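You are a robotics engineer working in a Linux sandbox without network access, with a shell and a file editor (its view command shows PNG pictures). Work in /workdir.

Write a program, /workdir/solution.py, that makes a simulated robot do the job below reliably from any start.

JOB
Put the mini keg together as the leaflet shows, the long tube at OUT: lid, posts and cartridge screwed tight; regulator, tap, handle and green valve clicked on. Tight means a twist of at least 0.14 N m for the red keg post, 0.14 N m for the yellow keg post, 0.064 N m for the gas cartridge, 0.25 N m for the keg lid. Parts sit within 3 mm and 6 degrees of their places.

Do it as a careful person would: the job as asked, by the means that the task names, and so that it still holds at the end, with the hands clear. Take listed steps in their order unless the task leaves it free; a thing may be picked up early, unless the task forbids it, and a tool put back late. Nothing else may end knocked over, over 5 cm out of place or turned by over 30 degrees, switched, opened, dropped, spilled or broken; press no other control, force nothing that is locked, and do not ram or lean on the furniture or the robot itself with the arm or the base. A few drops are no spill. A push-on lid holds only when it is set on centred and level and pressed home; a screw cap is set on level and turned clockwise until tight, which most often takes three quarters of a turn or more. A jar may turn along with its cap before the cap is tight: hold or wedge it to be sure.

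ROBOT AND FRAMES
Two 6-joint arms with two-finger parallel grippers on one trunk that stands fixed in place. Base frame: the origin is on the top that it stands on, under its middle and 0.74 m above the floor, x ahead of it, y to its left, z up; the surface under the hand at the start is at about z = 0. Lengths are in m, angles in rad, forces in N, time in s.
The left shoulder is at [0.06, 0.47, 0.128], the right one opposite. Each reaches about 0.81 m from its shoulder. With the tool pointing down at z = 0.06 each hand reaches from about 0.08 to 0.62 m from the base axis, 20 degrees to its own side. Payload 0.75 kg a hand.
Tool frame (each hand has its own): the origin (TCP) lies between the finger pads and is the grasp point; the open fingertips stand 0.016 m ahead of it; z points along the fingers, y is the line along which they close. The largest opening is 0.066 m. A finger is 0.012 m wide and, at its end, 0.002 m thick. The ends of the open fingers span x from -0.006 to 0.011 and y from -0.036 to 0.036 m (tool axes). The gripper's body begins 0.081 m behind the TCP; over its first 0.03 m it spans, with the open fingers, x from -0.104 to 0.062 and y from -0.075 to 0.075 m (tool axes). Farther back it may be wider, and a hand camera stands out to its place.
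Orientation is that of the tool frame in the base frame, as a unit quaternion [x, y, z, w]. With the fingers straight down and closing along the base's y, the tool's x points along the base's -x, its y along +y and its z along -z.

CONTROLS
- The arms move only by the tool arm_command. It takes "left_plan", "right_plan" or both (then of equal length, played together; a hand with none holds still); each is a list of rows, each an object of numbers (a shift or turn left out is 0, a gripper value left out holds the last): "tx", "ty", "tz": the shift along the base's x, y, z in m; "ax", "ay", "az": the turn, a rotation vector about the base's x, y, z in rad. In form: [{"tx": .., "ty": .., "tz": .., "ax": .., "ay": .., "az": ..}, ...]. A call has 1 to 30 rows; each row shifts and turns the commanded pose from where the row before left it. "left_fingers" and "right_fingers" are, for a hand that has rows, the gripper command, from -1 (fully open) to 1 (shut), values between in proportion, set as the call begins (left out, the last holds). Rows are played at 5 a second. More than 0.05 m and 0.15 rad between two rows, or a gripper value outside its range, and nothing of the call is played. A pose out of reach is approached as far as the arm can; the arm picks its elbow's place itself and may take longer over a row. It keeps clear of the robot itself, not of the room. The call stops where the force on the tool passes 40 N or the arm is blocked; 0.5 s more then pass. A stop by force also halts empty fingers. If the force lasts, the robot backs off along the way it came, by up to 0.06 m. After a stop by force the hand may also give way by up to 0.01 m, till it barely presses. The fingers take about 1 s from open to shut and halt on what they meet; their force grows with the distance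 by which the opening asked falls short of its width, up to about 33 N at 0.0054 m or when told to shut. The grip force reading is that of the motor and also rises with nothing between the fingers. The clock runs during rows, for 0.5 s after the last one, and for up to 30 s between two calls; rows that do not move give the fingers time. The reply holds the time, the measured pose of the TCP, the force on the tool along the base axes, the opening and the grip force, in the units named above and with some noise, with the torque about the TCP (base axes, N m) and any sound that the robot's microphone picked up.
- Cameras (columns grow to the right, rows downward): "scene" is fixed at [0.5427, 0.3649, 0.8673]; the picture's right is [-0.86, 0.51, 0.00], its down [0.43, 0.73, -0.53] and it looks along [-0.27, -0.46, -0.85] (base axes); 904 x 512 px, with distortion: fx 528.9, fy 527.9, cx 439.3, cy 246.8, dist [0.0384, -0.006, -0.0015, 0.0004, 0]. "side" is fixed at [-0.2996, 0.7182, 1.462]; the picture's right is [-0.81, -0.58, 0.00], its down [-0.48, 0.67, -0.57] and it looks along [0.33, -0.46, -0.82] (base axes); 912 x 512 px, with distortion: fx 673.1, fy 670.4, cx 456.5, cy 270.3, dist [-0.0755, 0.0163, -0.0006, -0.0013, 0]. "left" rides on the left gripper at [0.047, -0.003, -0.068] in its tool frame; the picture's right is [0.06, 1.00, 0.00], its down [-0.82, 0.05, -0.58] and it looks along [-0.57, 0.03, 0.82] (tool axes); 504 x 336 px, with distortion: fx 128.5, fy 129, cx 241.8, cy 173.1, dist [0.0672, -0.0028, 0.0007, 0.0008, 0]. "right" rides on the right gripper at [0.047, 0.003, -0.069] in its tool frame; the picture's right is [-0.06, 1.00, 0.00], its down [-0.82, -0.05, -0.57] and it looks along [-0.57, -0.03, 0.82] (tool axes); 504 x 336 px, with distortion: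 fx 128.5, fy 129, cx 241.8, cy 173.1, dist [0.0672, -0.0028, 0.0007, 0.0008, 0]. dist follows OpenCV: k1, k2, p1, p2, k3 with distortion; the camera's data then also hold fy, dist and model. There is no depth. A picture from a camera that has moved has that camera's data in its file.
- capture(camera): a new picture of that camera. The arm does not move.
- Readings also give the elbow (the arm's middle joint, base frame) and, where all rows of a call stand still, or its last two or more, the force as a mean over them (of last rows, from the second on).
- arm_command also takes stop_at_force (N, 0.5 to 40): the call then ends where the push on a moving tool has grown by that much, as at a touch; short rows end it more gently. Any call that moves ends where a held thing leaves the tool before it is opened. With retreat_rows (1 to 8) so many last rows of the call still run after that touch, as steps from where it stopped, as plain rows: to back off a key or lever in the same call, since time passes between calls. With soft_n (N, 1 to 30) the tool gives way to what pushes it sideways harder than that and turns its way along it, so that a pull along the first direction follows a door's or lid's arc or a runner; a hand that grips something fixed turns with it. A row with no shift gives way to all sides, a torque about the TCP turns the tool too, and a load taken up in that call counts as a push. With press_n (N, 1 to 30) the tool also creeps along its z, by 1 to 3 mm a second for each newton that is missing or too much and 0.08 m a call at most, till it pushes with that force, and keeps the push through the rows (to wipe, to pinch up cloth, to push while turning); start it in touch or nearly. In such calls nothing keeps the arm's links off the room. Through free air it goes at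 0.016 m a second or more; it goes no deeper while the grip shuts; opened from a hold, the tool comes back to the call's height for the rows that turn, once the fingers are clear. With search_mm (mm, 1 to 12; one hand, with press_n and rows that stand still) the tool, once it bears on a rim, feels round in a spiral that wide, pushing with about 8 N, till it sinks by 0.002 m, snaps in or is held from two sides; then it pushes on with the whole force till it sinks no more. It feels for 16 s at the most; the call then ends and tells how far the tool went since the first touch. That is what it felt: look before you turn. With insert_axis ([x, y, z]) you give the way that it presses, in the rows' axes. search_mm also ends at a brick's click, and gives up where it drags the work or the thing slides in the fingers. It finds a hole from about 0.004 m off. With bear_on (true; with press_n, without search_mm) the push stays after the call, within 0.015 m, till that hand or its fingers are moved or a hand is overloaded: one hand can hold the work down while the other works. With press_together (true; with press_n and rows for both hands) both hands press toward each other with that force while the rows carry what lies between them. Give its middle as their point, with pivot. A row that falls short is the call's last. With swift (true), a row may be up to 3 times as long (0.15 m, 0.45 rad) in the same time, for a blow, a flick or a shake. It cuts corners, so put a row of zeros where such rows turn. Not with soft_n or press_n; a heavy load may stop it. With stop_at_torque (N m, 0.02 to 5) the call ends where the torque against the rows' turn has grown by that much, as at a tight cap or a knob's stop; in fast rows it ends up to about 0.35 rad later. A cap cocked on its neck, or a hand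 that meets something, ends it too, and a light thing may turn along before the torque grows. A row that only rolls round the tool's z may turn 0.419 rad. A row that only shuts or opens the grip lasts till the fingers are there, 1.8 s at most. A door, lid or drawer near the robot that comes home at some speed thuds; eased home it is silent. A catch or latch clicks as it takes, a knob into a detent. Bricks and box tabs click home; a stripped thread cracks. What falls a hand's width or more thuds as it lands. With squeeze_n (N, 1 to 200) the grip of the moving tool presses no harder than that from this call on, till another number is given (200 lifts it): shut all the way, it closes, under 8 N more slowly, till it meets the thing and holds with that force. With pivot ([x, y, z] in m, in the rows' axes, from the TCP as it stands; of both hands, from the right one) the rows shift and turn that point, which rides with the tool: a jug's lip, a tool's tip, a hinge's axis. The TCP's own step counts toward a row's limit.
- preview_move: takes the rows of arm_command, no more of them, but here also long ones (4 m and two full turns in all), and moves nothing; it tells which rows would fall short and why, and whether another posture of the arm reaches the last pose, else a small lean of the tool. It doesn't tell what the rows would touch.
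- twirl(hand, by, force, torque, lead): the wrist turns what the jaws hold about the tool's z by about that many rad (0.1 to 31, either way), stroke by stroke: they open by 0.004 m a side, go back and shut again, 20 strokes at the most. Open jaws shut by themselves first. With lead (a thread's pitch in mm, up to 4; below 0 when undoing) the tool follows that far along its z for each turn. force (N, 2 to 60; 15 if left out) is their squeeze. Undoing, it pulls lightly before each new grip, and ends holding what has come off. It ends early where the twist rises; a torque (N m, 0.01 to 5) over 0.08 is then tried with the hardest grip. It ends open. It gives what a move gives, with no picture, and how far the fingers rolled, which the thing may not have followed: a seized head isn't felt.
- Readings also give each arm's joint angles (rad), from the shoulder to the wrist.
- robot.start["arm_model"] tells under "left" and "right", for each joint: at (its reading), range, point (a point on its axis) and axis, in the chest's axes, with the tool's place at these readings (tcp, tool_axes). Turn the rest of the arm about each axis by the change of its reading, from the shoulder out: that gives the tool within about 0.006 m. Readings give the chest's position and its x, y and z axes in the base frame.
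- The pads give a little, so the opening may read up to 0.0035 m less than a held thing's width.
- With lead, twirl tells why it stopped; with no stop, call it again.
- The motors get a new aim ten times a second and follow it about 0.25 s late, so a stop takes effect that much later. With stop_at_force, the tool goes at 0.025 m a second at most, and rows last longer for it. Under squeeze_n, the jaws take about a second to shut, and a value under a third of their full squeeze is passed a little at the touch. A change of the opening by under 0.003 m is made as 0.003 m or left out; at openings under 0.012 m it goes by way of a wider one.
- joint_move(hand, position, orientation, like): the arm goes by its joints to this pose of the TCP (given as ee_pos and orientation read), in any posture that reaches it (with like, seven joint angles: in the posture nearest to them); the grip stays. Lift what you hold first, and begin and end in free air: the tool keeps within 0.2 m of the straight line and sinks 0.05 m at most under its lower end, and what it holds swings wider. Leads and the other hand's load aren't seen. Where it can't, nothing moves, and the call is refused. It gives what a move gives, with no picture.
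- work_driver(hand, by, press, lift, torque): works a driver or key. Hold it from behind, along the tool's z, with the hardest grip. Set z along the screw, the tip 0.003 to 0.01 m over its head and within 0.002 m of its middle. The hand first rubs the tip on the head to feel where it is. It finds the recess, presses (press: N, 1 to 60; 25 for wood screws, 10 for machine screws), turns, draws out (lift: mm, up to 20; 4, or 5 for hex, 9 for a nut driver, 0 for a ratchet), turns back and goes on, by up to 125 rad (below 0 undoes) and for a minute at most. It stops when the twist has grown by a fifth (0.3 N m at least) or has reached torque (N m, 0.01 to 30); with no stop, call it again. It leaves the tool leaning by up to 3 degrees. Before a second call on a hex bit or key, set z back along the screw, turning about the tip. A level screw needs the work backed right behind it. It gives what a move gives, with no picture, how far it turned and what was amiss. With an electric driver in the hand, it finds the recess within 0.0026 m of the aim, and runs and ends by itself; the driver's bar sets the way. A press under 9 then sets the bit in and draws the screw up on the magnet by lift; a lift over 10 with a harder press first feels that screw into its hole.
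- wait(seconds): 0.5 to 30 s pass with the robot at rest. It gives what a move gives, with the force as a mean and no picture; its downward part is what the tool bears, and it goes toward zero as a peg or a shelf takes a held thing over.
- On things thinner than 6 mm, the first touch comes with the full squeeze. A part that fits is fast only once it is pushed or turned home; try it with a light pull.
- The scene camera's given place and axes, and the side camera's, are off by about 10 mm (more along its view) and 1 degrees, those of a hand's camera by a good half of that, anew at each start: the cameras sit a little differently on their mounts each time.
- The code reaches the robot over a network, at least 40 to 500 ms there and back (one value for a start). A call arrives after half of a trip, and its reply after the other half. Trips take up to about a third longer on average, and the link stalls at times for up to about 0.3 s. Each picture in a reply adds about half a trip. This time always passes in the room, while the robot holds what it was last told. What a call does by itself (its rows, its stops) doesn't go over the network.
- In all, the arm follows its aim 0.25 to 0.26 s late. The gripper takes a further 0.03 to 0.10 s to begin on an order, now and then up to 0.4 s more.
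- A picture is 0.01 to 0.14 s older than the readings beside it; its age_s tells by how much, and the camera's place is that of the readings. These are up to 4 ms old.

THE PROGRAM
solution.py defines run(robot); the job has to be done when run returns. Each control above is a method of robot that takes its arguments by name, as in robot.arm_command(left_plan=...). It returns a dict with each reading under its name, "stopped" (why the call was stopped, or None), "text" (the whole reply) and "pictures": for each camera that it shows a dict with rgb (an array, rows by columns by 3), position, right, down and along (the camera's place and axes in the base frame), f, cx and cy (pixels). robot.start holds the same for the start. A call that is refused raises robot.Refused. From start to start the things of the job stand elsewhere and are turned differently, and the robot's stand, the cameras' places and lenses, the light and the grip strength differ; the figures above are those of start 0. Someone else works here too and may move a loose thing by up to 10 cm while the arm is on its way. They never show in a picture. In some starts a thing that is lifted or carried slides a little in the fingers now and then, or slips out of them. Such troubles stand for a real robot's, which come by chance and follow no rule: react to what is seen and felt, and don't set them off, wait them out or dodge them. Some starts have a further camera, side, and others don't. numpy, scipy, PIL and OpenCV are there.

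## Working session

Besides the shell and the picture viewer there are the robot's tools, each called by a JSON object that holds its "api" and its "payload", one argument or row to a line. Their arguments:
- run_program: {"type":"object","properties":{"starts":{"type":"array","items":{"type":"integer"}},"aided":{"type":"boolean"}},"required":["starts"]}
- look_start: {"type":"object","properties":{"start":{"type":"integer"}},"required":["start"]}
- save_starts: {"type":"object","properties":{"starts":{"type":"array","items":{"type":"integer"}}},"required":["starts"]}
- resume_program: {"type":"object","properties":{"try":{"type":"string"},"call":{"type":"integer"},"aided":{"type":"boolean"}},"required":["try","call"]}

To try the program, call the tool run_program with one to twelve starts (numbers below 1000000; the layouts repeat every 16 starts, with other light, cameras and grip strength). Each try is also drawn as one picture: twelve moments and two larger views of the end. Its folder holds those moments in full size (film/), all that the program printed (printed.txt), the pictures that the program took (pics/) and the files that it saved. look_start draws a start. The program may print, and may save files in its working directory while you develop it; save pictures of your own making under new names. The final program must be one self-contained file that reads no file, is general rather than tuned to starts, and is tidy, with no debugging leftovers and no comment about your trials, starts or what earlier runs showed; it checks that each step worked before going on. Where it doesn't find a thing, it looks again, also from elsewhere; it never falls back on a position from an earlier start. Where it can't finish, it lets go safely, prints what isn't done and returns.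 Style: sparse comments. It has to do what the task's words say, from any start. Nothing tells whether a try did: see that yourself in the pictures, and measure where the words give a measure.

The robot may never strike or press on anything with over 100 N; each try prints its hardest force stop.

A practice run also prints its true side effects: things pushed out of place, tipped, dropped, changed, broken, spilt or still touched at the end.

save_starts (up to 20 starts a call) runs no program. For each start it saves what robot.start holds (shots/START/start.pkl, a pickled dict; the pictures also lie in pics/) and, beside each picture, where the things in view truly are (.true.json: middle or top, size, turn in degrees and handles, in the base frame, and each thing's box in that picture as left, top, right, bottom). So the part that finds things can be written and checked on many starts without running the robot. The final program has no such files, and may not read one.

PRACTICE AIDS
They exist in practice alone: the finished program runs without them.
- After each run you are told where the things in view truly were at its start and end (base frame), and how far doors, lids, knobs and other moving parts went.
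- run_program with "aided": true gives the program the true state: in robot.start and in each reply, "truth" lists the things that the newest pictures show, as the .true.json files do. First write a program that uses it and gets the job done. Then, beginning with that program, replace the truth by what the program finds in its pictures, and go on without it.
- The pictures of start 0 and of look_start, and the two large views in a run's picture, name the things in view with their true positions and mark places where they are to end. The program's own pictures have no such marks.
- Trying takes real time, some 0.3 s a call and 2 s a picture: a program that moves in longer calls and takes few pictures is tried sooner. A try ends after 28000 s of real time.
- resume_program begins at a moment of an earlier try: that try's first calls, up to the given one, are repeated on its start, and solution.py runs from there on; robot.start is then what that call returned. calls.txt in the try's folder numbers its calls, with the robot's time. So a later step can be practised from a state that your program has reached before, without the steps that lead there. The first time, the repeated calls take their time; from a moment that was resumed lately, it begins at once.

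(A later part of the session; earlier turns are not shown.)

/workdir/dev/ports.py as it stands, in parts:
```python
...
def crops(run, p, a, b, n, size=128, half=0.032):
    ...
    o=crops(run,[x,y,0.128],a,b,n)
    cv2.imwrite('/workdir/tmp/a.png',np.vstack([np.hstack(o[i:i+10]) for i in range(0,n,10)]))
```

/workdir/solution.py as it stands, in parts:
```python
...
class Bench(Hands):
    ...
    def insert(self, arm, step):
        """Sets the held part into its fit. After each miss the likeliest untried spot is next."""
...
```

{"api": "run_program", "payload": {
  "starts": [145,146,147,148,149,150,151,152,153,154,155,156],
  "aided": false
}}

```text
start 145: the program ran to its end; ended at 2009 s after 1221 calls; force stops 0; side effects: none; picture: runs/077_start145/film.png
truly, at the start (base frame, m): mini keg middle [0.416, -0.153, 0.063], turned -97.0 degrees; short dip tube middle [0.435, 0.191, 0.018], turned 60.0 degrees; long dip tube middle [0.456, 0.121, 0.057], turned -88.0 degrees; poppet valve middle [0.391, 0.016, 0.013], turned 36.0 degrees; poppet valve middle [0.236, -0.015, 0.013], turned -91.0 degrees; lid gasket middle [0.25, -0.453, 0.003], turned 2.0 degrees; keg lid middle [0.427, -0.377, 0.007], turned -68.0 degrees; relief valve middle [0.236, -0.357, 0.009], turned 27.0 degrees; red keg post middle [0.332, 0.032, 0.013], turned -79.0 degrees; yellow keg post middle [0.264, -0.262, 0.013], turned 52.0 degrees; gas regulator middle [0.144, -0.169, 0.014], turned 154.0 degrees; tap coupler middle [0.487, -0.521, 0.01], turned 20.0 degrees; tap handle middle [0.267, -0.125, 0.011], turned -136.0 degrees; gas cartridge middle [0.325, 0.113, 0.036], turned -60.0 degrees; cartridge block middle [0.325, 0.113, 0.015],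 turned -60.0 degrees; valve block middle [0.478, -0.3, 0.008], turned -90.0 degrees
truly, at the end (base frame, m): mini keg middle [0.419, -0.16, 0.063], turned -102.0 degrees; short dip tube middle [0.431, -0.103, 0.108], turned 127.0 degrees; long dip tube middle [0.408, -0.217, 0.073], turned -11.0 degrees; poppet valve middle [0.408, -0.217, 0.132], turned -125.0 degrees; lid gasket middle [0.419, -0.159, 0.115], turned -145.0 degrees; keg lid middle [0.419, -0.16, 0.125], turned -39.0 degrees; relief valve middle [0.419, -0.16, 0.136], turned -86.0 degrees; red keg post middle [0.431, -0.103, 0.129], turned 155.0 degrees; yellow keg post middle [0.408, -0.216, 0.129], turned -79.0 degrees; gas regulator middle [0.427, -0.102, 0.152], turned -102.0 degrees; tap coupler middle [0.39, -0.214, 0.149], turned -100.0 degrees; tap handle middle [0.408, -0.216, 0.183], turned -169.0 degrees; gas cartridge middle [0.431, -0.103, 0.191], turned -86.0 degrees; pear brew jar middle [0.482, 0.482, 0.061], turned -90.0 degrees; white plug middle [0.359, 0.381, 0.006], turned 180.0 degrees; white plug middle [0.399, 0.381, 0.006], turned -180.0 degrees

start 146: the program ran to its end; ended at 2261 s after 1248 calls; force stops 0; side effects: none; picture: runs/077_start146/film.png
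truly, at the start (base frame, m): mini keg middle [0.327, -0.052, 0.063], turned -87.0 degrees; short dip tube middle [0.402, 0.2, 0.022], turned -95.0 degrees; long dip tube middle [0.405, 0.236, 0.057], turned -95.0 degrees; poppet valve middle [0.484, 0.227, 0.013], turned -59.0 degrees; poppet valve middle [0.417, 0.299, 0.013], turned -62.0 degrees; lid gasket middle [0.131, -0.066, 0.003], turned 152.0 degrees; keg lid middle [0.212, -0.377, 0.007], turned 72.0 degrees; relief valve middle [0.165, -0.061, 0.01], turned 6.0 degrees; red keg post middle [0.314, 0.124, 0.013], turned -9.0 degrees; yellow keg post middle [0.219, -0.297, 0.013], turned -42.0 degrees; gas regulator middle [0.286, 0.196, 0.014], turned 42.0 degrees; tap coupler middle [0.448, -0.326, 0.01], turned 19.0 degrees; tap handle middle [0.181, -0.199, 0.011], turned -108.0 degrees; gas cartridge middle [0.11, 0.173, 0.009], turned 35.0 degrees; pear brew jar middle [0.432, 0.582, 0.061], turned -90.0 degrees; red plug middle [0.381, 0.481, 0.007], turned -180.0 degrees
truly, at the end (base frame, m): mini keg middle [0.328, -0.05, 0.063], turned -86.0 degrees; short dip tube middle [0.324, 0.008, 0.108], turned 94.0 degrees; long dip tube middle [0.332, -0.108, 0.073], turned 139.0 degrees; poppet valve middle [0.332, -0.108, 0.132], turned -11.0 degrees; poppet valve middle [0.324, 0.008, 0.132], turned 122.0 degrees; lid gasket middle [0.327, -0.05, 0.115], turned -83.0 degrees; keg lid middle [0.328, -0.05, 0.125], turned -42.0 degrees; relief valve middle [0.328, -0.05, 0.137], turned -118.0 degrees; red keg post middle [0.324, 0.008, 0.129], turned 50.0 degrees; yellow keg post middle [0.332, -0.108, 0.129], turned -30.0 degrees; gas regulator middle [0.32, 0.008, 0.152], turned -85.0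 degrees; tap coupler middle [0.315, -0.109, 0.149], turned -85.0 degrees; tap handle middle [0.332, -0.108, 0.183], turned 140.0 degrees; gas cartridge middle [0.324, 0.008, 0.191], turned 170.0 degrees; white plug middle [0.309, 0.481, 0.006], turned -180.0 degrees; white lead middle [0.329, 0.384, 0.003]

start 147: the program ran to its end; ended at 2267 s after 1190 calls; force stops 0; side effects: none; picture: runs/077_start147/film.png
truly, at the start (base frame, m): mini keg middle [0.317, -0.113, 0.063], turned -94.0 degrees; short dip tube middle [0.28, 0.11, 0.018], turned 163.0 degrees; long dip tube middle [0.432, 0.136, 0.057], turned -103.0 degrees; poppet valve middle [0.466, -0.128, 0.013], turned -83.0 degrees; poppet valve middle [0.186, -0.099, 0.013], turned 108.0 degrees; lid gasket middle [0.206, -0.301, 0.003], turned 92.0 degrees; keg lid middle [0.16, -0.206, 0.007], turned 101.0 degrees; relief valve middle [0.457, -0.027, 0.009], turned 93.0 degrees; red keg post middle [0.226, 0.022, 0.013], turned -103.0 degrees; yellow keg post middle [0.226, -0.238, 0.017], turned -84.0 degrees; gas regulator middle [0.308, 0.17, 0.014], turned 111.0 degrees; tap coupler middle [0.384, -0.427, 0.01], turned 64.0 degrees; tap handle middle [0.307, -0.278, 0.011], turned -15.0 degrees; gas cartridge middle [0.13, 0.068, 0.009], turned -84.0 degrees; pear brew jar middle [0.432, 0.532, 0.061], turned -90.0 degrees; red plug middle [0.381, 0.431, 0.007], turned -180.0 degrees
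truly, at the end (base frame, m): mini keg middle [0.317, -0.117, 0.063], turned -96.0 degrees; short dip tube middle [0.323, -0.059, 0.108], turned -60.0 degrees; long dip tube middle [0.311, -0.175, 0.073], turned -17.0 degrees; poppet valve middle [0.311, -0.175, 0.132], turned -147.0 degrees; poppet valve middle [0.324, -0.059, 0.132], turned -138.0 degrees; lid gasket middle [0.318, -0.117, 0.115], turned 175.0 degrees; keg lid middle [0.317, -0.117, 0.125], turned -38.0 degrees; relief valve middle [0.317, -0.117, 0.137], turned 101.0 degrees; red keg post middle [0.323, -0.06, 0.129], turned 51.0 degrees; yellow keg post middle [0.311, -0.175, 0.129], turned -103.0 degrees; gas regulator middle [0.32, -0.059, 0.152], turned -95.0 degrees; tap coupler middle [0.294, -0.173, 0.149], turned -98.0 degrees; tap handle middle [0.311, -0.175, 0.183], turned -119.0 degrees; gas cartridge middle [0.323, -0.06, 0.191], turned 54.0 degrees; pear brew jar middle [0.432, 0.532, 0.061], turned -90.0 degrees; white plug middle [0.309, 0.431, 0.006], turned -180.0 degrees

start 148: the program ran to its end; ended at 3553 s after 2530 calls; force stops 0; side effects: none; picture: runs/077_start148/film.png
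truly, at the start (base frame, m): mini keg middle [0.275, -0.119, 0.063], turned -89.0 degrees; short dip tube middle [0.265, 0.059, 0.018], turned 92.0 degrees; long dip tube middle [0.422, 0.062, 0.057], turned -94.0 degrees; poppet valve middle [0.348, 0.068, 0.013], turned 28.0 degrees; poppet valve middle [0.355, -0.274, 0.013], turned 34.0 degrees; lid gasket middle [0.419, -0.117, 0.003], turned -6.0 degrees; keg lid middle [0.276, -0.36, 0.007], turned 94.0 degrees; relief valve middle [0.471, -0.145, 0.009], turned -13.0 degrees; red keg post middle [0.287, 0.012, 0.017], turned -77.0 degrees; yellow keg post middle [0.129, -0.141, 0.013], turned -153.0 degrees; gas regulator middle [0.537, 0.115, 0.014], turned -112.0 degrees; tap coupler middle [0.173, -0.357, 0.01], turned -161.0 degrees; tap handle middle [0.296, -0.453, 0.011], turned 177.0 degrees; gas cartridge middle [0.128, -0.037, 0.009], turned 179.0 degrees; pear brew jar middle [0.432, 0.532, 0.061], turned -90.0 degrees; red plug middle [0.381, 0.431, 0.007], turned -180.0 degrees
truly, at the end (base frame, m): mini keg middle [0.275, -0.12, 0.063], turned -89.0 degrees; short dip tube middle [0.275, -0.062, 0.108], turned 89.0 degrees; long dip tube middle [0.276, -0.178, 0.073], turned -130.0 degrees; poppet valve middle [0.274, -0.062, 0.132], turned 28.0 degrees; lid gasket middle [0.275, -0.12, 0.115], turned 40.0 degrees; keg lid middle [0.275, -0.12, 0.125], turned -83.0 degrees; relief valve middle [0.275, -0.12, 0.137], turned 134.0 degrees; red keg post middle [0.275, -0.062, 0.129], turned -61.0 degrees; yellow keg post middle [0.276, -0.178, 0.129], turned -16.0 degrees; gas regulator middle [0.271, -0.062, 0.152], turned -88.0 degrees; tap coupler middle [0.259, -0.179, 0.149],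 turned -86.0 degrees; tap handle middle [0.276, -0.178, 0.183], turned -120.0 degrees; gas cartridge middle [0.274, -0.062, 0.191], turned -133.0 degrees; pear brew jar middle [0.432, 0.532, 0.061], turned -90.0 degrees; white plug middle [0.309, 0.431, 0.006], turned -180.0 degrees; white plug middle [0.349, 0.431, 0.006], turned -180.0 degrees

start 149: the program ran to its end; ended at 2141 s after 1166 calls; force stops 1, the hardest at 46 N; side effects: none; picture: runs/077_start149/film.png
truly, at the start (base frame, m): mini keg middle [0.29, -0.089, 0.063], turned -89.0 degrees; short dip tube middle [0.46, 0.174, 0.018], turned 94.0 degrees; long dip tube middle [0.398, 0.198, 0.057], turned -93.0 degrees; poppet valve middle [0.149, 0.125, 0.013], turned 27.0 degrees; poppet valve middle [0.471, 0.05, 0.013], turned -68.0 degrees; lid gasket middle [0.108, -0.062, 0.003], turned 71.0 degrees; keg lid middle [0.359, -0.278, 0.007], turned -23.0 degrees; relief valve middle [0.33, -0.394, 0.009], turned 99.0 degrees; red keg post middle [0.308, 0.065, 0.013], turned -126.0 degrees; yellow keg post middle [0.14, -0.176, 0.013], turned -102.0 degrees; gas regulator middle [0.228, 0.071, 0.014], turned -120.0 degrees; tap coupler middle [0.182, -0.318, 0.01], turned -8.0 degrees; tap handle middle [0.443, -0.097, 0.011], turned -3.0 degrees; gas cartridge middle [0.153, 0.051, 0.036], turned -123.0 degrees; pear brew jar middle [0.432, 0.582, 0.061], turned -90.0 degrees; red plug middle [0.381, 0.481, 0.007], turned -180.0 degrees
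truly, at the end (base frame, m): mini keg middle [0.289, -0.092, 0.063], turned -90.0 degrees; short dip tube middle [0.289, -0.034, 0.108], turned 140.0 degrees; long dip tube middle [0.289, -0.15, 0.073], turned -43.0 degrees; poppet valve middle [0.289, -0.034, 0.132], turned 27.0 degrees; poppet valve middle [0.289, -0.15, 0.132], turned -51.0 degrees; lid gasket middle [0.29, -0.092, 0.115], turned 13.0 degrees; keg lid middle [0.289, -0.092, 0.125], turned 8.0 degrees; relief valve middle [0.289, -0.092, 0.136], turned -26.0 degrees; red keg post middle [0.289, -0.034, 0.129], turned 44.0 degrees; yellow keg post middle [0.289, -0.15, 0.129], turned -26.0 degrees; gas regulator middle [0.285, -0.034, 0.152], turned -89.0 degrees; tap coupler middle [0.272, -0.15, 0.149], turned -90.0 degrees; tap handle middle [0.289, -0.15, 0.183], turned -99.0 degrees; gas cartridge middle [0.289, -0.034, 0.191], turned -137.0 degrees; white plug middle [0.309, 0.481, 0.006], turned -180.0 degrees; white plug middle [0.349, 0.481, 0.006], turned -180.0 degrees

start 150: the program ran to its end; ended at 2438 s after 1206 calls; force stops 0; side effects: none; picture: runs/077_start150/film.png
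truly, at the start (base frame, m): mini keg middle [0.349, -0.107, 0.063], turned -88.0 degrees; short dip tube middle [0.303, 0.155, 0.018], turned -27.0 degrees; long dip tube middle [0.454, 0.134, 0.057], turned -91.0 degrees; poppet valve middle [0.223, 0.139, 0.013], turned 0.0 degrees; poppet valve middle [0.492, -0.205, 0.013], turned 148.0 degrees; lid gasket middle [0.522, -0.427, 0.003], turned -64.0 degrees; keg lid middle [0.342, -0.308, 0.007], turned 9.0 degrees; relief valve middle [0.395, -0.435, 0.009], turned 72.0 degrees; red keg post middle [0.363, 0.064, 0.013], turned 130.0 degrees; yellow keg post middle [0.176, -0.19, 0.013], turned 10.0 degrees; gas regulator middle [0.2, -0.115, 0.014], turned -63.0 degrees; tap coupler middle [0.256, -0.387, 0.01], turned -140.0 degrees; tap handle middle [0.423, -0.33, 0.011], turned -46.0 degrees; gas cartridge middle [0.152, -0.023, 0.009], turned -37.0 degrees; pear brew jar middle [0.482, 0.532, 0.061], turned -90.0 degrees; white plug middle [0.399, 0.431, 0.006], turned -180.0 degrees
truly, at the end (base frame, m): mini keg middle [0.348, -0.108, 0.063], turned -88.0 degrees; short dip tube middle [0.347, -0.05, 0.108], turned 161.0 degrees; long dip tube middle [0.35, -0.165, 0.073], turned 0.0 degrees; poppet valve middle [0.347, -0.05, 0.132], turned -88.0 degrees; poppet valve middle [0.351, -0.165, 0.132], turned 163.0 degrees; lid gasket middle [0.348, -0.108, 0.115], turned 148.0 degrees; keg lid middle [0.348, -0.108, 0.125], turned 14.0 degrees; relief valve middle [0.349, -0.108, 0.137], turned -23.0 degrees; red keg post middle [0.347, -0.05, 0.129], turned 167.0 degrees; yellow keg post middle [0.35, -0.166, 0.129], turned -44.0 degrees; gas regulator middle [0.343, -0.05, 0.152], turned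 -88.0 degrees; tap coupler middle [0.333, -0.167, 0.149], turned -87.0 degrees; tap handle middle [0.35, -0.166, 0.183], turned -119.0 degrees; gas cartridge middle [0.347, -0.05, 0.191], turned 152.0 degrees; white plug middle [0.359, 0.431, 0.006], turned -180.0 degrees; pear brew jar middle [0.482, 0.532, 0.061], turned -90.0 degrees

start 151: the program ran to its end; ended at 2086 s after 1209 calls; force stops 0; side effects: none; picture: runs/077_start151/film.png
truly, at the start (base frame, m): mini keg middle [0.274, -0.083, 0.063], turned -166.0 degrees; short dip tube middle [0.278, 0.226, 0.018], turned -1.0 degrees; long dip tube middle [0.408, 0.211, 0.057], turned -87.0 degrees; poppet valve middle [0.43, 0.239, 0.013], turned -162.0 degrees; lid gasket middle [0.109, -0.243, 0.003], turned 162.0 degrees; keg lid middle [0.228, -0.303, 0.007], turned -94.0 degrees; relief valve middle [0.457, -0.106, 0.009], turned -90.0 degrees; red keg post middle [0.298, 0.09, 0.013], turned 16.0 degrees; yellow keg post middle [0.129, -0.066, 0.013], turned -179.0 degrees; gas regulator middle [0.143, 0.264, 0.014], turned -63.0 degrees; tap coupler middle [0.301, -0.416, 0.01], turned -17.0 degrees; tap handle middle [0.342, -0.304, 0.011], turned 130.0 degrees; gas cartridge middle [0.163, 0.066, 0.009], turned 168.0 degrees; pear brew jar middle [0.432, 0.582, 0.061], turned -90.0 degrees; red plug middle [0.381, 0.481, 0.007], turned -180.0 degrees; red plug middle [0.421, 0.481, 0.007], turned 180.0 degrees
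truly, at the end (base frame, m): mini keg middle [0.273, -0.085, 0.063], turned -167.0 degrees; long dip tube middle [0.216, -0.098, 0.073], turned 3.0 degrees; lid gasket middle [0.273, -0.086, 0.115], turned 116.0 degrees; keg lid middle [0.273, -0.085, 0.125], turned 160.0 degrees; relief valve middle [0.273, -0.085, 0.137], turned -50.0 degrees; red keg post middle [0.329, -0.072, 0.129], turned 59.0 degrees; yellow keg post middle [0.216, -0.098, 0.129], turned -57.0 degrees; gas regulator middle [0.328, -0.069, 0.152], turned -168.0 degrees; tap coupler middle [0.213, -0.081, 0.149], turned -169.0 degrees; tap handle middle [0.216, -0.098, 0.183], turned 99.0 degrees; gas cartridge middle [0.329, -0.072, 0.191], turned 73.0 degrees; white lead middle [0.329, 0.384, 0.003]; white plug middle [0.309, 0.481, 0.006], turned 180.0 degrees; white plug middle [0.349, 0.481, 0.006], turned -180.0 degrees; red plug middle [0.381, 0.481, 0.007], turned -180.0 degrees; pear brew jar middle [0.432, 0.582, 0.061], turned -90.0 degrees

start 152: the program ran to its end; ended at 2049 s after 1138 calls; force stops 0; side effects: none; picture: runs/077_start152/film.png
truly, at the start (base frame, m): mini keg middle [0.298, -0.06, 0.063], turned -90.0 degrees; short dip tube middle [0.382, 0.252, 0.018], turned 178.0 degrees; long dip tube middle [0.398, 0.204, 0.057], turned -90.0 degrees; poppet valve middle [0.455, 0.159, 0.013], turned -173.0 degrees; poppet valve middle [0.22, 0.249, 0.013], turned -154.0 degrees; lid gasket middle [0.111, -0.182, 0.003], turned 105.0 degrees; keg lid middle [0.403, -0.304, 0.007], turned -91.0 degrees; relief valve middle [0.42, -0.031, 0.009], turned 125.0 degrees; red keg post middle [0.33, 0.116, 0.013], turned -22.0 degrees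; yellow keg post middle [0.175, -0.091, 0.013], turned 109.0 degrees; gas regulator middle [0.279, 0.265, 0.014], turned 32.0 degrees; tap coupler middle [0.401, -0.401, 0.01], turned -153.0 degrees; tap handle middle [0.234, -0.264, 0.011], turned -38.0 degrees; gas cartridge middle [0.132, 0.214, 0.009], turned 161.0 degrees; cartridge block middle [0.218, 0.15, 0.015], turned -90.0 degrees; tube block middle [0.398, 0.15, 0.011], turned -90.0 degrees
truly, at the end (base frame, m): mini keg middle [0.298, -0.064, 0.063], turned -91.0 degrees; short dip tube middle [0.299, -0.006, 0.108], turned -118.0 degrees; long dip tube middle [0.296, -0.122, 0.073], turned 4.0 degrees; poppet valve middle [0.296, -0.122, 0.132], turned -141.0 degrees; poppet valve middle [0.299, -0.006, 0.132], turned 54.0 degrees; lid gasket middle [0.298, -0.064, 0.115], turned 65.0 degrees; keg lid middle [0.298, -0.064, 0.125], turned -57.0 degrees; relief valve middle [0.298, -0.064, 0.136], turned 164.0 degrees; red keg post middle [0.299, -0.006, 0.129], turned 44.0 degrees; yellow keg post middle [0.296, -0.122, 0.129], turned -31.0 degrees; gas regulator middle [0.295, -0.006, 0.152], turned -90.0 degrees; tap coupler middle [0.279, -0.12, 0.149], turned -94.0 degrees; tap handle middle [0.296, -0.122, 0.183], turned -122.0 degrees; gas cartridge middle [0.299, -0.006, 0.191], turned 65.0 degrees; white lead middle [0.329, 0.384, 0.003]; white plug middle [0.309, 0.481, 0.006], turned -180.0 degrees

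start 153: the program ran to its end; ended at 2200 s after 1231 calls; force stops 0; side effects: none; picture: runs/077_start153/film.png
truly, at the start (base frame, m): mini keg middle [0.346, -0.119, 0.063], turned -94.0 degrees; short dip tube middle [0.581, 0.184, 0.018], turned -46.0 degrees; long dip tube middle [0.407, 0.16, 0.057], turned -83.0 degrees; poppet valve middle [0.465, 0.015, 0.013], turned 80.0 degrees; poppet valve middle [0.489, 0.092, 0.013], turned 123.0 degrees; lid gasket middle [0.187, -0.392, 0.003], turned -43.0 degrees; keg lid middle [0.357, -0.401, 0.007], turned 29.0 degrees; relief valve middle [0.172, -0.233, 0.009], turned 41.0 degrees; red keg post middle [0.333, 0.022, 0.013], turned -84.0 degrees; yellow keg post middle [0.128, -0.176, 0.013], turned -39.0 degrees; gas regulator middle [0.186, -0.081, 0.014], turned -7.0 degrees; tap coupler middle [0.455, -0.466, 0.01], turned -3.0 degrees; tap handle middle [0.496, -0.144, 0.011], turned -32.0 degrees; gas cartridge middle [0.115, 0.087, 0.009], turned -164.0 degrees; pear brew jar middle [0.482, 0.532, 0.061], turned -90.0 degrees; white plug middle [0.399, 0.431, 0.006], turned -180.0 degrees
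truly, at the end (base frame, m): mini keg middle [0.34, -0.122, 0.063], turned -91.0 degrees; long dip tube middle [0.339, -0.18, 0.073], turned -9.0 degrees; poppet valve middle [0.339, -0.18, 0.132], turned 49.0 degrees; poppet valve middle [0.341, -0.064, 0.132], turned 48.0 degrees; lid gasket middle [0.34, -0.122, 0.115], turned -133.0 degrees; keg lid middle [0.34, -0.122, 0.125], turned 55.0 degrees; relief valve middle [0.34, -0.122, 0.136], turned -60.0 degrees; red keg post middle [0.341, -0.064, 0.129], turned 172.0 degrees; yellow keg post middle [0.339, -0.18, 0.129], turned -42.0 degrees; gas regulator middle [0.338, -0.064, 0.152], turned -92.0 degrees; tap coupler middle [0.322, -0.18, 0.149], turned -91.0 degrees; tap handle middle [0.339, -0.18, 0.183], turned -148.0 degrees; gas cartridge middle [0.341, -0.064, 0.191], turned -166.0 degrees; white plug middle [0.359, 0.431, 0.006], turned -180.0 degrees; pear brew jar middle [0.482, 0.532, 0.061], turned -90.0 degrees; white plug middle [0.399, 0.431, 0.006], turned -180.0 degrees

start 154: the program ran to its end; ended at 2043 s after 1259 calls; force stops 0; side effects: none; picture: runs/077_start154/film.png
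truly, at the start (base frame, m): mini keg middle [0.414, -0.109, 0.063], turned -166.0 degrees; short dip tube middle [0.461, 0.139, 0.018], turned 143.0 degrees; long dip tube middle [0.422, 0.167, 0.057], turned -84.0 degrees; poppet valve middle [0.212, 0.024, 0.013], turned -109.0 degrees; poppet valve middle [0.521, 0.205, 0.013], turned 97.0 degrees; lid gasket middle [0.136, -0.211, 0.003], turned -19.0 degrees; keg lid middle [0.387, -0.28, 0.007], turned -95.0 degrees; relief valve middle [0.518, 0.054, 0.009], turned 97.0 degrees; red keg post middle [0.234, -0.023, 0.013], turned -170.0 degrees; yellow keg post middle [0.243, -0.176, 0.013], turned -149.0 degrees; gas regulator middle [0.15, -0.11, 0.014], turned -83.0 degrees; tap coupler middle [0.382, -0.42, 0.01], turned -51.0 degrees; tap handle middle [0.243, -0.362, 0.011], turned -40.0 degrees; gas cartridge middle [0.175, 0.091, 0.009], turned -77.0 degrees; white plug middle [0.359, 0.431, 0.006], turned -180.0 degrees; pear brew jar middle [0.482, 0.532, 0.061], turned -90.0 degrees
truly, at the end (base frame, m): mini keg middle [0.413, -0.109, 0.063], turned -166.0 degrees; short dip tube middle [0.47, -0.095, 0.108], turned -167.0 degrees; long dip tube middle [0.357, -0.122, 0.073], turned -32.0 degrees; poppet valve middle [0.357, -0.122, 0.132], turned -143.0 degrees; poppet valve middle [0.47, -0.095, 0.132], turned 139.0 degrees; lid gasket middle [0.413, -0.108, 0.115], turned -100.0 degrees; keg lid middle [0.413, -0.109, 0.125], turned -80.0 degrees; relief valve middle [0.413, -0.109, 0.136], turned 135.0 degrees; red keg post middle [0.47, -0.095, 0.129], turned -93.0 degrees; yellow keg post middle [0.357, -0.123, 0.129], turned 151.0 degrees; gas regulator middle [0.469, -0.092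, 0.152], turned -167.0 degrees; tap coupler middle [0.354, -0.106, 0.149], turned -168.0 degrees; tap handle middle [0.357, -0.123, 0.183], turned -127.0 degrees; gas cartridge middle [0.47, -0.095, 0.191], turned 135.0 degrees; white plug middle [0.359, 0.431, 0.006], turned -180.0 degrees; white plug middle [0.399, 0.431, 0.006], turned -180.0 degrees

start 155: the program ran to its end; ended at 2085 s after 1222 calls; force stops 0; side effects: none; picture: runs/077_start155/film.png
truly, at the start (base frame, m): mini keg middle [0.241, -0.024, 0.063], turned -88.0 degrees; short dip tube middle [0.437, 0.281, 0.018], turned -116.0 degrees; long dip tube middle [0.425, 0.147, 0.057], turned -82.0 degrees; poppet valve middle [0.221, 0.209, 0.013], turned -86.0 degrees; poppet valve middle [0.205, -0.158, 0.013], turned -30.0 degrees; lid gasket middle [0.473, -0.394, 0.003], turned 156.0 degrees; keg lid middle [0.316, -0.223, 0.007], turned 72.0 degrees; relief valve middle [0.46, -0.277, 0.009], turned 141.0 degrees; red keg post middle [0.281, 0.166, 0.013], turned 104.0 degrees; yellow keg post middle [0.338, -0.153, 0.017], turned -104.0 degrees; gas regulator middle [0.406, 0.22, 0.014], turned 36.0 degrees; tap coupler middle [0.108, -0.259, 0.01], turned 141.0 degrees; tap handle middle [0.444, -0.136, 0.011], turned 176.0 degrees; gas cartridge middle [0.179, 0.153, 0.036], turned -101.0 degrees; valve block middle [0.428, -0.2, 0.008], turned -90.0 degrees; cartridge block middle [0.179, 0.153, 0.015], turned -101.0 degrees
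truly, at the end (base frame, m): mini keg middle [0.244, -0.028, 0.063], turned -91.0 degrees; short dip tube middle [0.245, 0.03, 0.108], turned -157.0 degrees; poppet valve middle [0.244, 0.03, 0.132], turned -76.0 degrees; poppet valve middle [0.242, -0.086, 0.132], turned -46.0 degrees; lid gasket middle [0.243, -0.028, 0.115], turned -19.0 degrees; keg lid middle [0.244, -0.028, 0.125], turned 89.0 degrees; relief valve middle [0.244, -0.028, 0.137], turned -30.0 degrees; red keg post middle [0.245, 0.03, 0.129], turned 41.0 degrees; yellow keg post middle [0.242, -0.086, 0.129], turned 172.0 degrees; gas regulator middle [0.241, 0.03, 0.152], turned -91.0 degrees; tap coupler middle [0.225, -0.086, 0.149], turned -91.0 degrees; tap handle middle [0.242, -0.086, 0.183], turned -95.0 degrees; gas cartridge middle [0.245, 0.03, 0.191], turned -87.0 degrees; white lead middle [0.329, 0.384, 0.003]; white plug middle [0.309, 0.481, 0.006], turned 180.0 degrees; white plug middle [0.349, 0.481, 0.006], turned -180.0 degrees

start 156: the program ran to its end; ended at 2128 s after 1236 calls; force stops 1, the hardest at 40 N; side effects: none; picture: runs/077_start156/film.png
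truly, at the start (base frame, m): mini keg middle [0.297, -0.081, 0.063], turned -86.0 degrees; short dip tube middle [0.458, 0.22, 0.018], turned 59.0 degrees; long dip tube middle [0.398, 0.204, 0.057], turned -90.0 degrees; poppet valve middle [0.218, 0.08, 0.013], turned -25.0 degrees; poppet valve middle [0.451, -0.035, 0.013], turned 174.0 degrees; lid gasket middle [0.096, -0.011, 0.003], turned -47.0 degrees; keg lid middle [0.258, -0.364, 0.007], turned 163.0 degrees; relief valve middle [0.439, -0.096, 0.009], turned -149.0 degrees; red keg post middle [0.334, 0.07, 0.013], turned 52.0 degrees; yellow keg post middle [0.302, -0.293, 0.013], turned -144.0 degrees; gas regulator middle [0.295, 0.208, 0.014], turned 91.0 degrees; tap coupler middle [0.363, -0.314, 0.01], turned -120.0 degrees; tap handle middle [0.116, -0.318, 0.011], turned -93.0 degrees; gas cartridge middle [0.288, 0.132, 0.009], turned 22.0 degrees; pear brew jar middle [0.432, 0.582, 0.061], turned -90.0 degrees; red plug middle [0.381, 0.481, 0.007], turned -180.0 degrees
truly, at the end (base frame, m): mini keg middle [0.298, -0.081, 0.063], turned -87.0 degrees; short dip tube middle [0.294, -0.023, 0.108], turned 114.0 degrees; long dip tube middle [0.301, -0.139, 0.073], turned -42.0 degrees; lid gasket middle [0.298, -0.082, 0.115], turned -86.0 degrees; keg lid middle [0.298, -0.081, 0.125], turned 45.0 degrees; relief valve middle [0.298, -0.081, 0.137], turned -25.0 degrees; red keg post middle [0.294, -0.023, 0.129], turned 47.0 degrees; yellow keg post middle [0.301, -0.139, 0.129], turned -21.0 degrees; gas regulator middle [0.291, -0.023, 0.152], turned -88.0 degrees; tap coupler middle [0.284, -0.14, 0.149], turned -87.0 degrees; tap handle middle [0.301, -0.139, 0.183], turned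 -131.0 degrees; gas cartridge middle [0.294, -0.023, 0.191], turned 44.0 degrees; white lead middle [0.329, 0.384, 0.003]; white plug middle [0.309, 0.481, 0.006], turned 180.0 degrees; white plug middle [0.349, 0.481, 0.006], turned -180.0 degrees; red plug middle [0.381, 0.481, 0.007], turned -180.0 degrees
```

```bash
cd /workdir
for d in runs/077_start*; do echo -n "$(wc -c < $d/printed.txt) "; done; echo; cmp solution.py tmp/built_076.py && echo same; grep -h -v -E "s (arm_command|capture|joint_move)$" runs/077_start1{48,49,56}/calls.txt | head; python - <<'E'
import sys; sys.path.insert(0,'dev')
from ports import *
rows=[]
for s,p,a,b in ((145,(0.431,-0.103),560,720),(151,(0.329,-0.072),440,720),(151,(0.216,-0.098),600,830),(153,(0.341,-0.064),440,620),(155,(0.242,-0.086),480,640),(156,(0.294,-0.023),540,760),(156,(0.301,-0.139),600,880)):
    o=crops(f'runs/077_start{s}',[*p,0.128],a,b,32 if s==151 and a==440 else 16,80)
    cv2.putText(o[0],f's{s}',(2,75),0,0.5,(0,0,255),2)
    rows+= [np.hstack(o[i:i+16]) for i in range(0,len(o),16)]
cv2.imwrite('tmp/a.png',np.vstack(rows))
E
```

```text
0 0 0 0 0 0 0 0 0 0 0 0 
same
```

View /workdir/tmp/a.png

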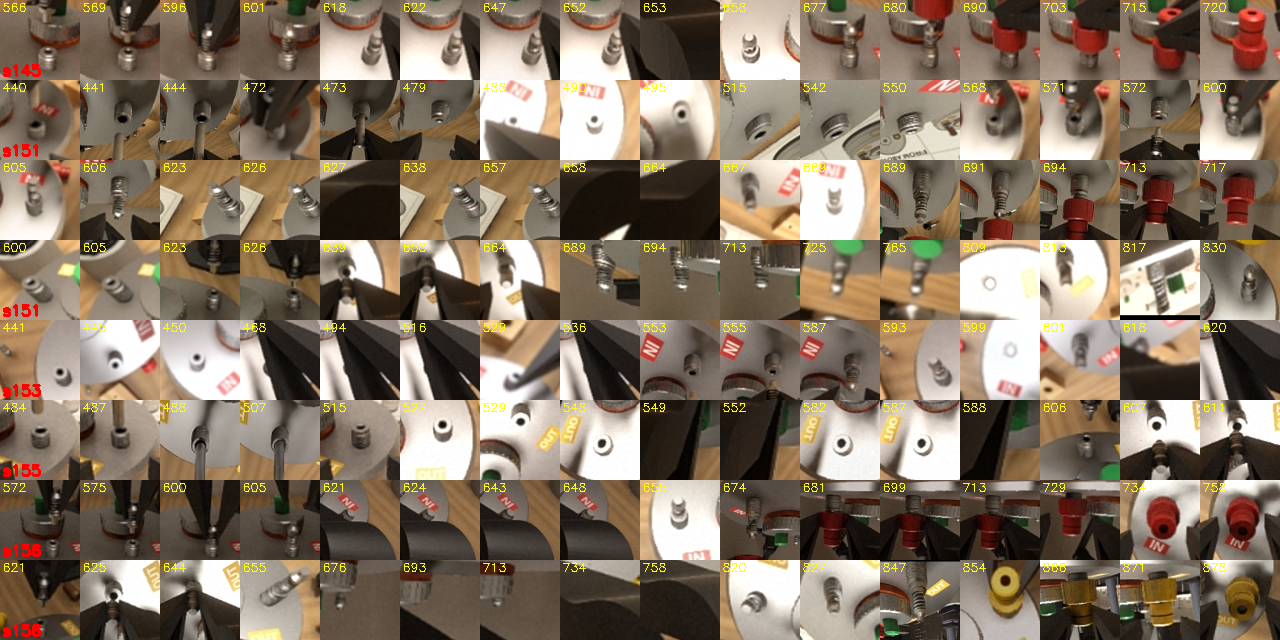

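View /workdir/runs/077_start148/film.png

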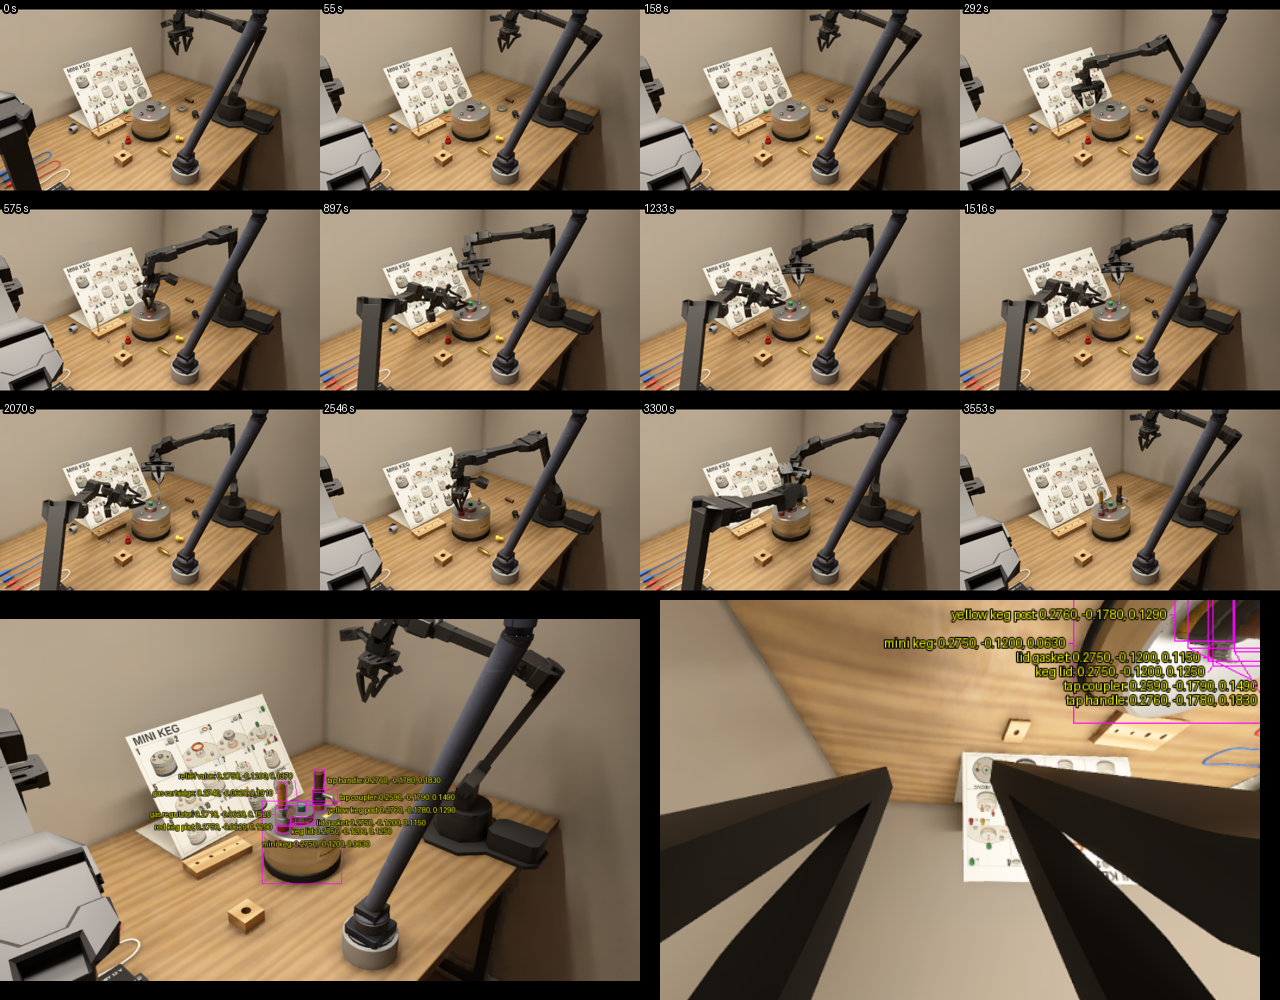

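```bash
cd /workdir && awk '$2>800 && $2<803 || $2>2200 && $2<2204 || $2>2750 && $2<2753' runs/077_start148/calls.txt; python - <<'E'
import sys; sys.path.insert(0,'dev')
from ports import *
o=crops('runs/077_start148',[0.276,-0.178,0.128],470,1960,80,128,0.022)
cv2.imwrite('tmp/a.png',np.vstack([np.hstack(o[i:i+10]) for i in range(0,80,10)]))
import glob,os
k=sorted((int(os.path.basename(f).split('_')[0]),os.path.basename(f).split('_')[1][0]) for f in glob.glob('runs/077_start148/pics/*.png'))
print(' '.join(f'{a}{b}' for a,b in k if 460<a<1900))
E
```

```text
399 800.8 s arm_command
400 801.8 s arm_command
401 802.6 s arm_command
1703 2200.6 s arm_command
1704 2201.4 s arm_command
1705 2202.3 s arm_command
1706 2203.1 s arm_command
2061 2750.8 s arm_command
2062 2752.6 s arm_command
464l 465r 469r 471r 473r 479r 483l 484r 486l 487r 511l 512r 538l 539r 561l 562r 582l 583r 609l 610r 627l 628r 659l 660r 680l 681r 702l 703r 728l 729r 752l 753r 791r 797r 799r 801r 803r 806r 808r 810r 818r 822l 823r 825l 826r 845l 846r 877l 878r 903l 904r 935l 936r 947l 948r 965l 966r 977l 978r 998l 999r 1029l 1030r 1044l 1045r 1061l 1062r 1100r 1106r 1108r 1110r 1112r 1114r 1116r 1118r 1126r 1130l 1131r 1133l 1134r 1156l 1157r 1178l 1179r 1200l 1201r 1232l 1233r 1253l 1254r 1275l 1276r 1299l 1300r 1316l 1317r 1351l 1352r 1368l 1369r 1396l 1397r 1407r 1414r 1417r 1419r 1421r 1423r 1425r 1427r 1435r 1437r 1442r 1444r 1446r 1454r 1457l 1458r 1461l 1462r 1490l 1491r 1510l 1511r 1526l 1527r 1547l 1548r 1574l 1575r 1588l 1589r 1611l 1612r 1625l 1626r 1651l 1652r 1670l 1671r 1690l 1691r 1720r 1726r 1728r 1730r 1732r 1734r 1736r 1738r 1746r 1751l 1752r 1754l 1755r 1778l 1779r 1786l 1787r 1791r 1793r 1795r 1803r 1806l 1807r 1809l 1810r 1831l 1832r 1836l 1837r 1841r 1843r 1845r 1851r 1854l 1855r 1857l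 1858r 1874l 1875r 1879l 1880r 1883r 1885r 1887r 1890l 1892l 1894l
```

View /workdir/tmp/a.png

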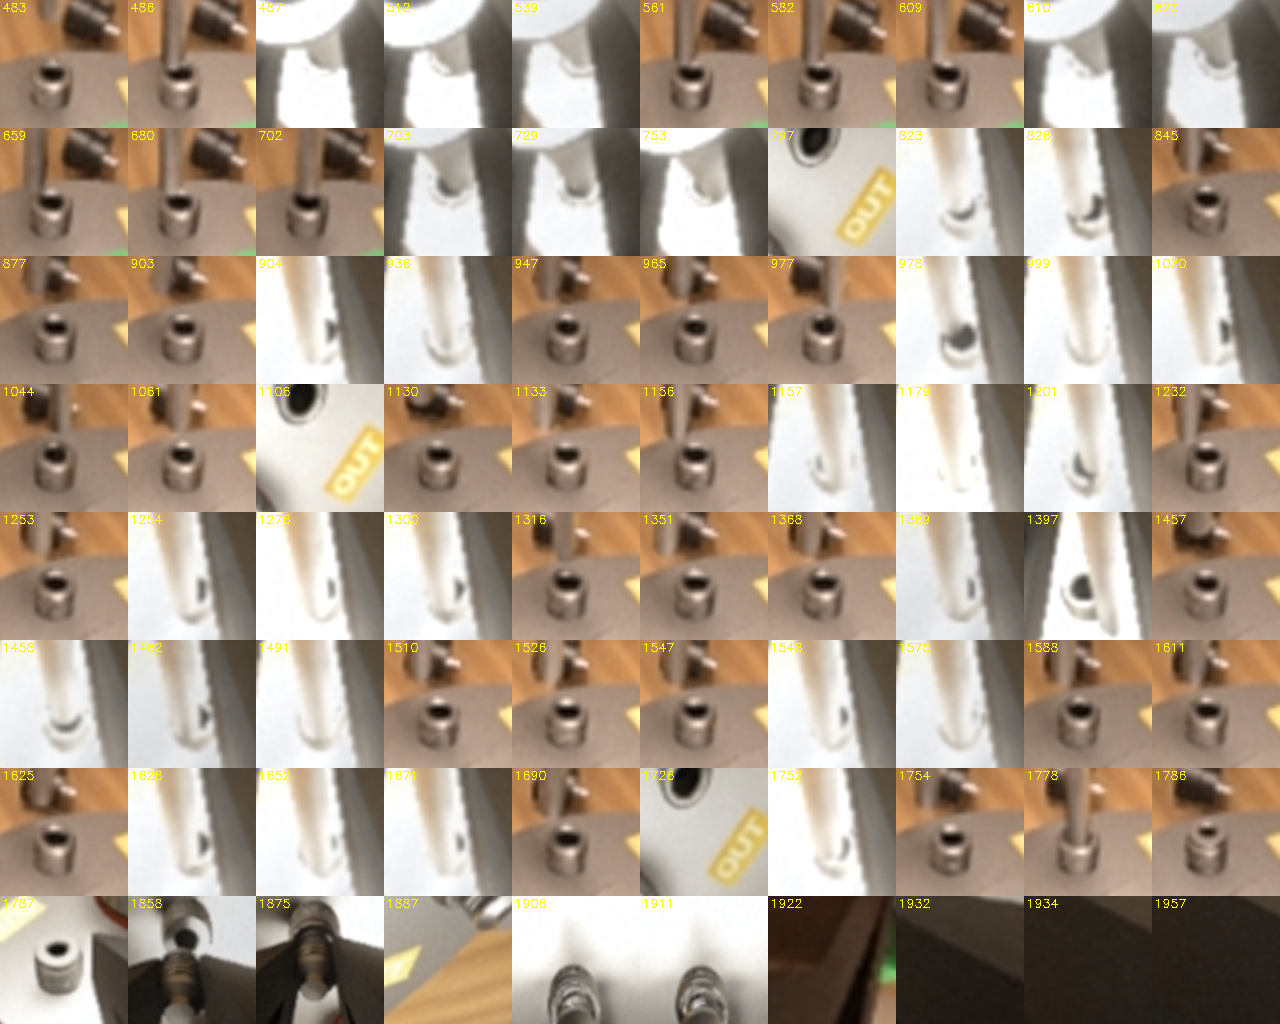

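```bash
cd /workdir
cat dev/wrap.py | cut -c1-200; ls dev; cat dev/lib.py | cut -c1-200 | head -40
```

```text
"""dev entry: the real run() with logging, truth lines and a state saved after each step"""
import sys; sys.path.insert(0,'/workdir/dev')
import lib
from lib import *
Thing.__str__=lambda p:(lambda t:'err '+str(np.round((p.middle-t['centre'])*1e3).astype(int).tolist())+f' tilt {t["tilt"]:.0f}' if t else '')(truth_of(p.kind,p.middle))
_complete=Bench.complete; _init=Bench.__init__; _recover=Bench.recover; _sits=Bench.sits
def save(B,k): dump(dict(w=B.world,B=B,n=ROBOT[0].n,k=k),f'state{k}.pkl'); note('SAVED',k,'t',float(B.world.reading['clock']))
def complete(B,step):
    _complete(B,step)
    if step.thread: say_truth(step.kind,carry(B.keg.pose,step.seat[:3,3]))
    save(B,len(B.done))
def init(B,w): _init(B,w); save(B,0)
_load=Bench.sight_load; _mark=Bench.mark_seated; EXTRA=[0]
def case(name,**k):
    os.makedirs('cases',exist_ok=True); dump(dict(truth=getattr(ROBOT[0],'truth',[]),**k),f'cases/{ROBOT[0].n:04}_{name}.pkl')
def sits(B,part,step,pictures):
    case('sits',B=B,part=part,k=STEPS.index(step),pictures=pictures)
    r=_sits(B,part,step,pictures); say_truth(step.kind,carry(B.keg.pose,step.seat[:3,3])); return r
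def load(B,pictures):
    case('load',B=B,pictures=pictures); return _load(B,pictures)
def mark(B,part,step):
    if EXTRA[0] and step.kind in (SHORT_TUBE,LONG_TUBE,POPPET):
        note('EXTRA'); B.sits(part,step,close_views(B.world,carry(B.keg.pose@part.seat,UP*part.kind.height)))
    _mark(B,part,step)
Bench.sight_load=load; Bench.mark_seated=mark
Bench.complete=complete; Bench.__init__=init; Bench.sits=sits
@guarded
def whole(robot):
    os.system('cp -r /workdir/src src'); lib.run(robot)
def rest_of(path,last=13,sought=[]):
    @guarded
    def run(robot):
        S=resumed(robot,glob.glob('/workdir/runs/'+path)[0]); B=S['B']; B.__class__=Bench
        B.done=dict(zip(STEPS,B.seated)); B.sought=getattr(B,'sought',[])+sought
        for t in B.world.things:
            if t.kind.name=='leaflet': t.kind=LEAFLET
        try:
            for _ in range(16):
                left=[s for s in STEPS[:last] if s not in B.done]
                if left: B.complete(left[0])
        except Trouble as e: print('Stopped',e)
        clear_away(B.world,B)
    return run
__pycache__
at.py
base.py
brief.py
build.py
calls.py
cases.py
drops.py
ed.py
entry.py
exp1.py
final.py
joints.py
kegmoves.py
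kin.py
lathe.py
lib.py
log.sh
ports.py
raw.py
shape.py
sheet.py
smoke.py
unused.py
vis.py
wrap.py
"""loads the concatenated sources as this module's namespace, plus drawing helpers"""
import os
os.environ.setdefault('OPENBLAS_NUM_THREADS','1')
import glob, pickle, json, time, sys
for _f in sorted(glob.glob(os.environ.get('LIBSRC','/workdir/src')+'/*.py')): exec(compile(open(_f).read(),_f,'exec'))
np.set_printoptions(precision=4, suppress=True, linewidth=170)
def montage(ims,cols,out='/workdir/tmp/a.png'):
    h=max(i.shape[0] for i in ims); w=max(i.shape[1] for i in ims)
    M=np.zeros((h*((len(ims)+cols-1)//cols),w*cols,3),np.uint8)
    for k,i in enumerate(ims): M[k//cols*h:k//cols*h+i.shape[0],k%cols*w:k%cols*w+i.shape[1]]=i
    cv2.imwrite(out,M[...,::-1])
def draw(p,uvs=(),size=400,box=None,text='',gamma=1,pad=8,rgb=None):
    """box: (x0,y0,x1,y1), 'auto' (round the first point set) or None (whole)"""
    rgb=p.rgb if rgb is None else rgb
    if isinstance(box,str):
        if len(uvs[0]): lo,hi=uvs[0].min(0),uvs[0].max(0); r=(hi-lo).max()/2+pad; c=(lo+hi)/2; box=np.r_[c-r,c+r]
        else: box=None
    if box is None: box=(0,0,rgb.shape[1],rgb.shape[0])
    s=size/(box[2]-box[0]); A=np.array([[s,0,-box[0]*s],[0,s,-box[1]*s]],float)
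    im=cv2.warpAffine(rgb,A,(size,int((box[3]-box[1])*s+.5)),flags=cv2.INTER_CUBIC)
    if gamma!=1: im=(255*(im/255.)**gamma).astype(np.uint8)
    for uv,col in zip(uvs,[(0,255,0),(255,0,255),(0,255,255),(0,0,255),(255,255,0)]*9):
        for u in np.reshape(uv,(-1,2)): cv2.circle(im,tuple(np.round(np.clip((u-box[:2])*s,-999,9999)*16).astype(int)),13,col,-1,cv2.LINE_AA,4)
    if text: cv2.putText(im,text,(3,13),0,.45,(0,0,0),3); cv2.putText(im,text,(3,13),0,.45,(255,255,255),1)
    return im
def oldpic(f):
    d=pickle.load(open(f[:-4]+'.pkl','rb')); d['rgb']=cv2.imread(f)[...,::-1].copy(); p=Picture(d); p.state=d['state']; p.truth=d['truth']; return p
class Tape:
    """records every reply for replay"""
    def __init__(s,robot):
        s.robot=robot; s.start=robot.start; s.Refused=robot.Refused; s.n=0; s.f=open('tape.pkl','wb'); pickle.dump(('start',{},robot.start),s.f); s.t0=time.time()
    def __getattr__(s,name):
        if name.startswith('__'): raise AttributeError(name)
        def call(**k):
            s.n+=1
            try: r=getattr(s.robot,name)(**k)
            except s.Refused as e:
                print('REFUSED',name,e); pickle.dump((name,k,{'refused':str(e)}),s.f); raise
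            lean=dict(r); lean['pictures']={c:{**p,'rgb':cv2.imencode('.png',p['rgb'])[1]} for c,p in (r.get('pictures') or {}).items()}
            pickle.dump((name,k,lean),s.f); s.f.flush(); s.last=r
```

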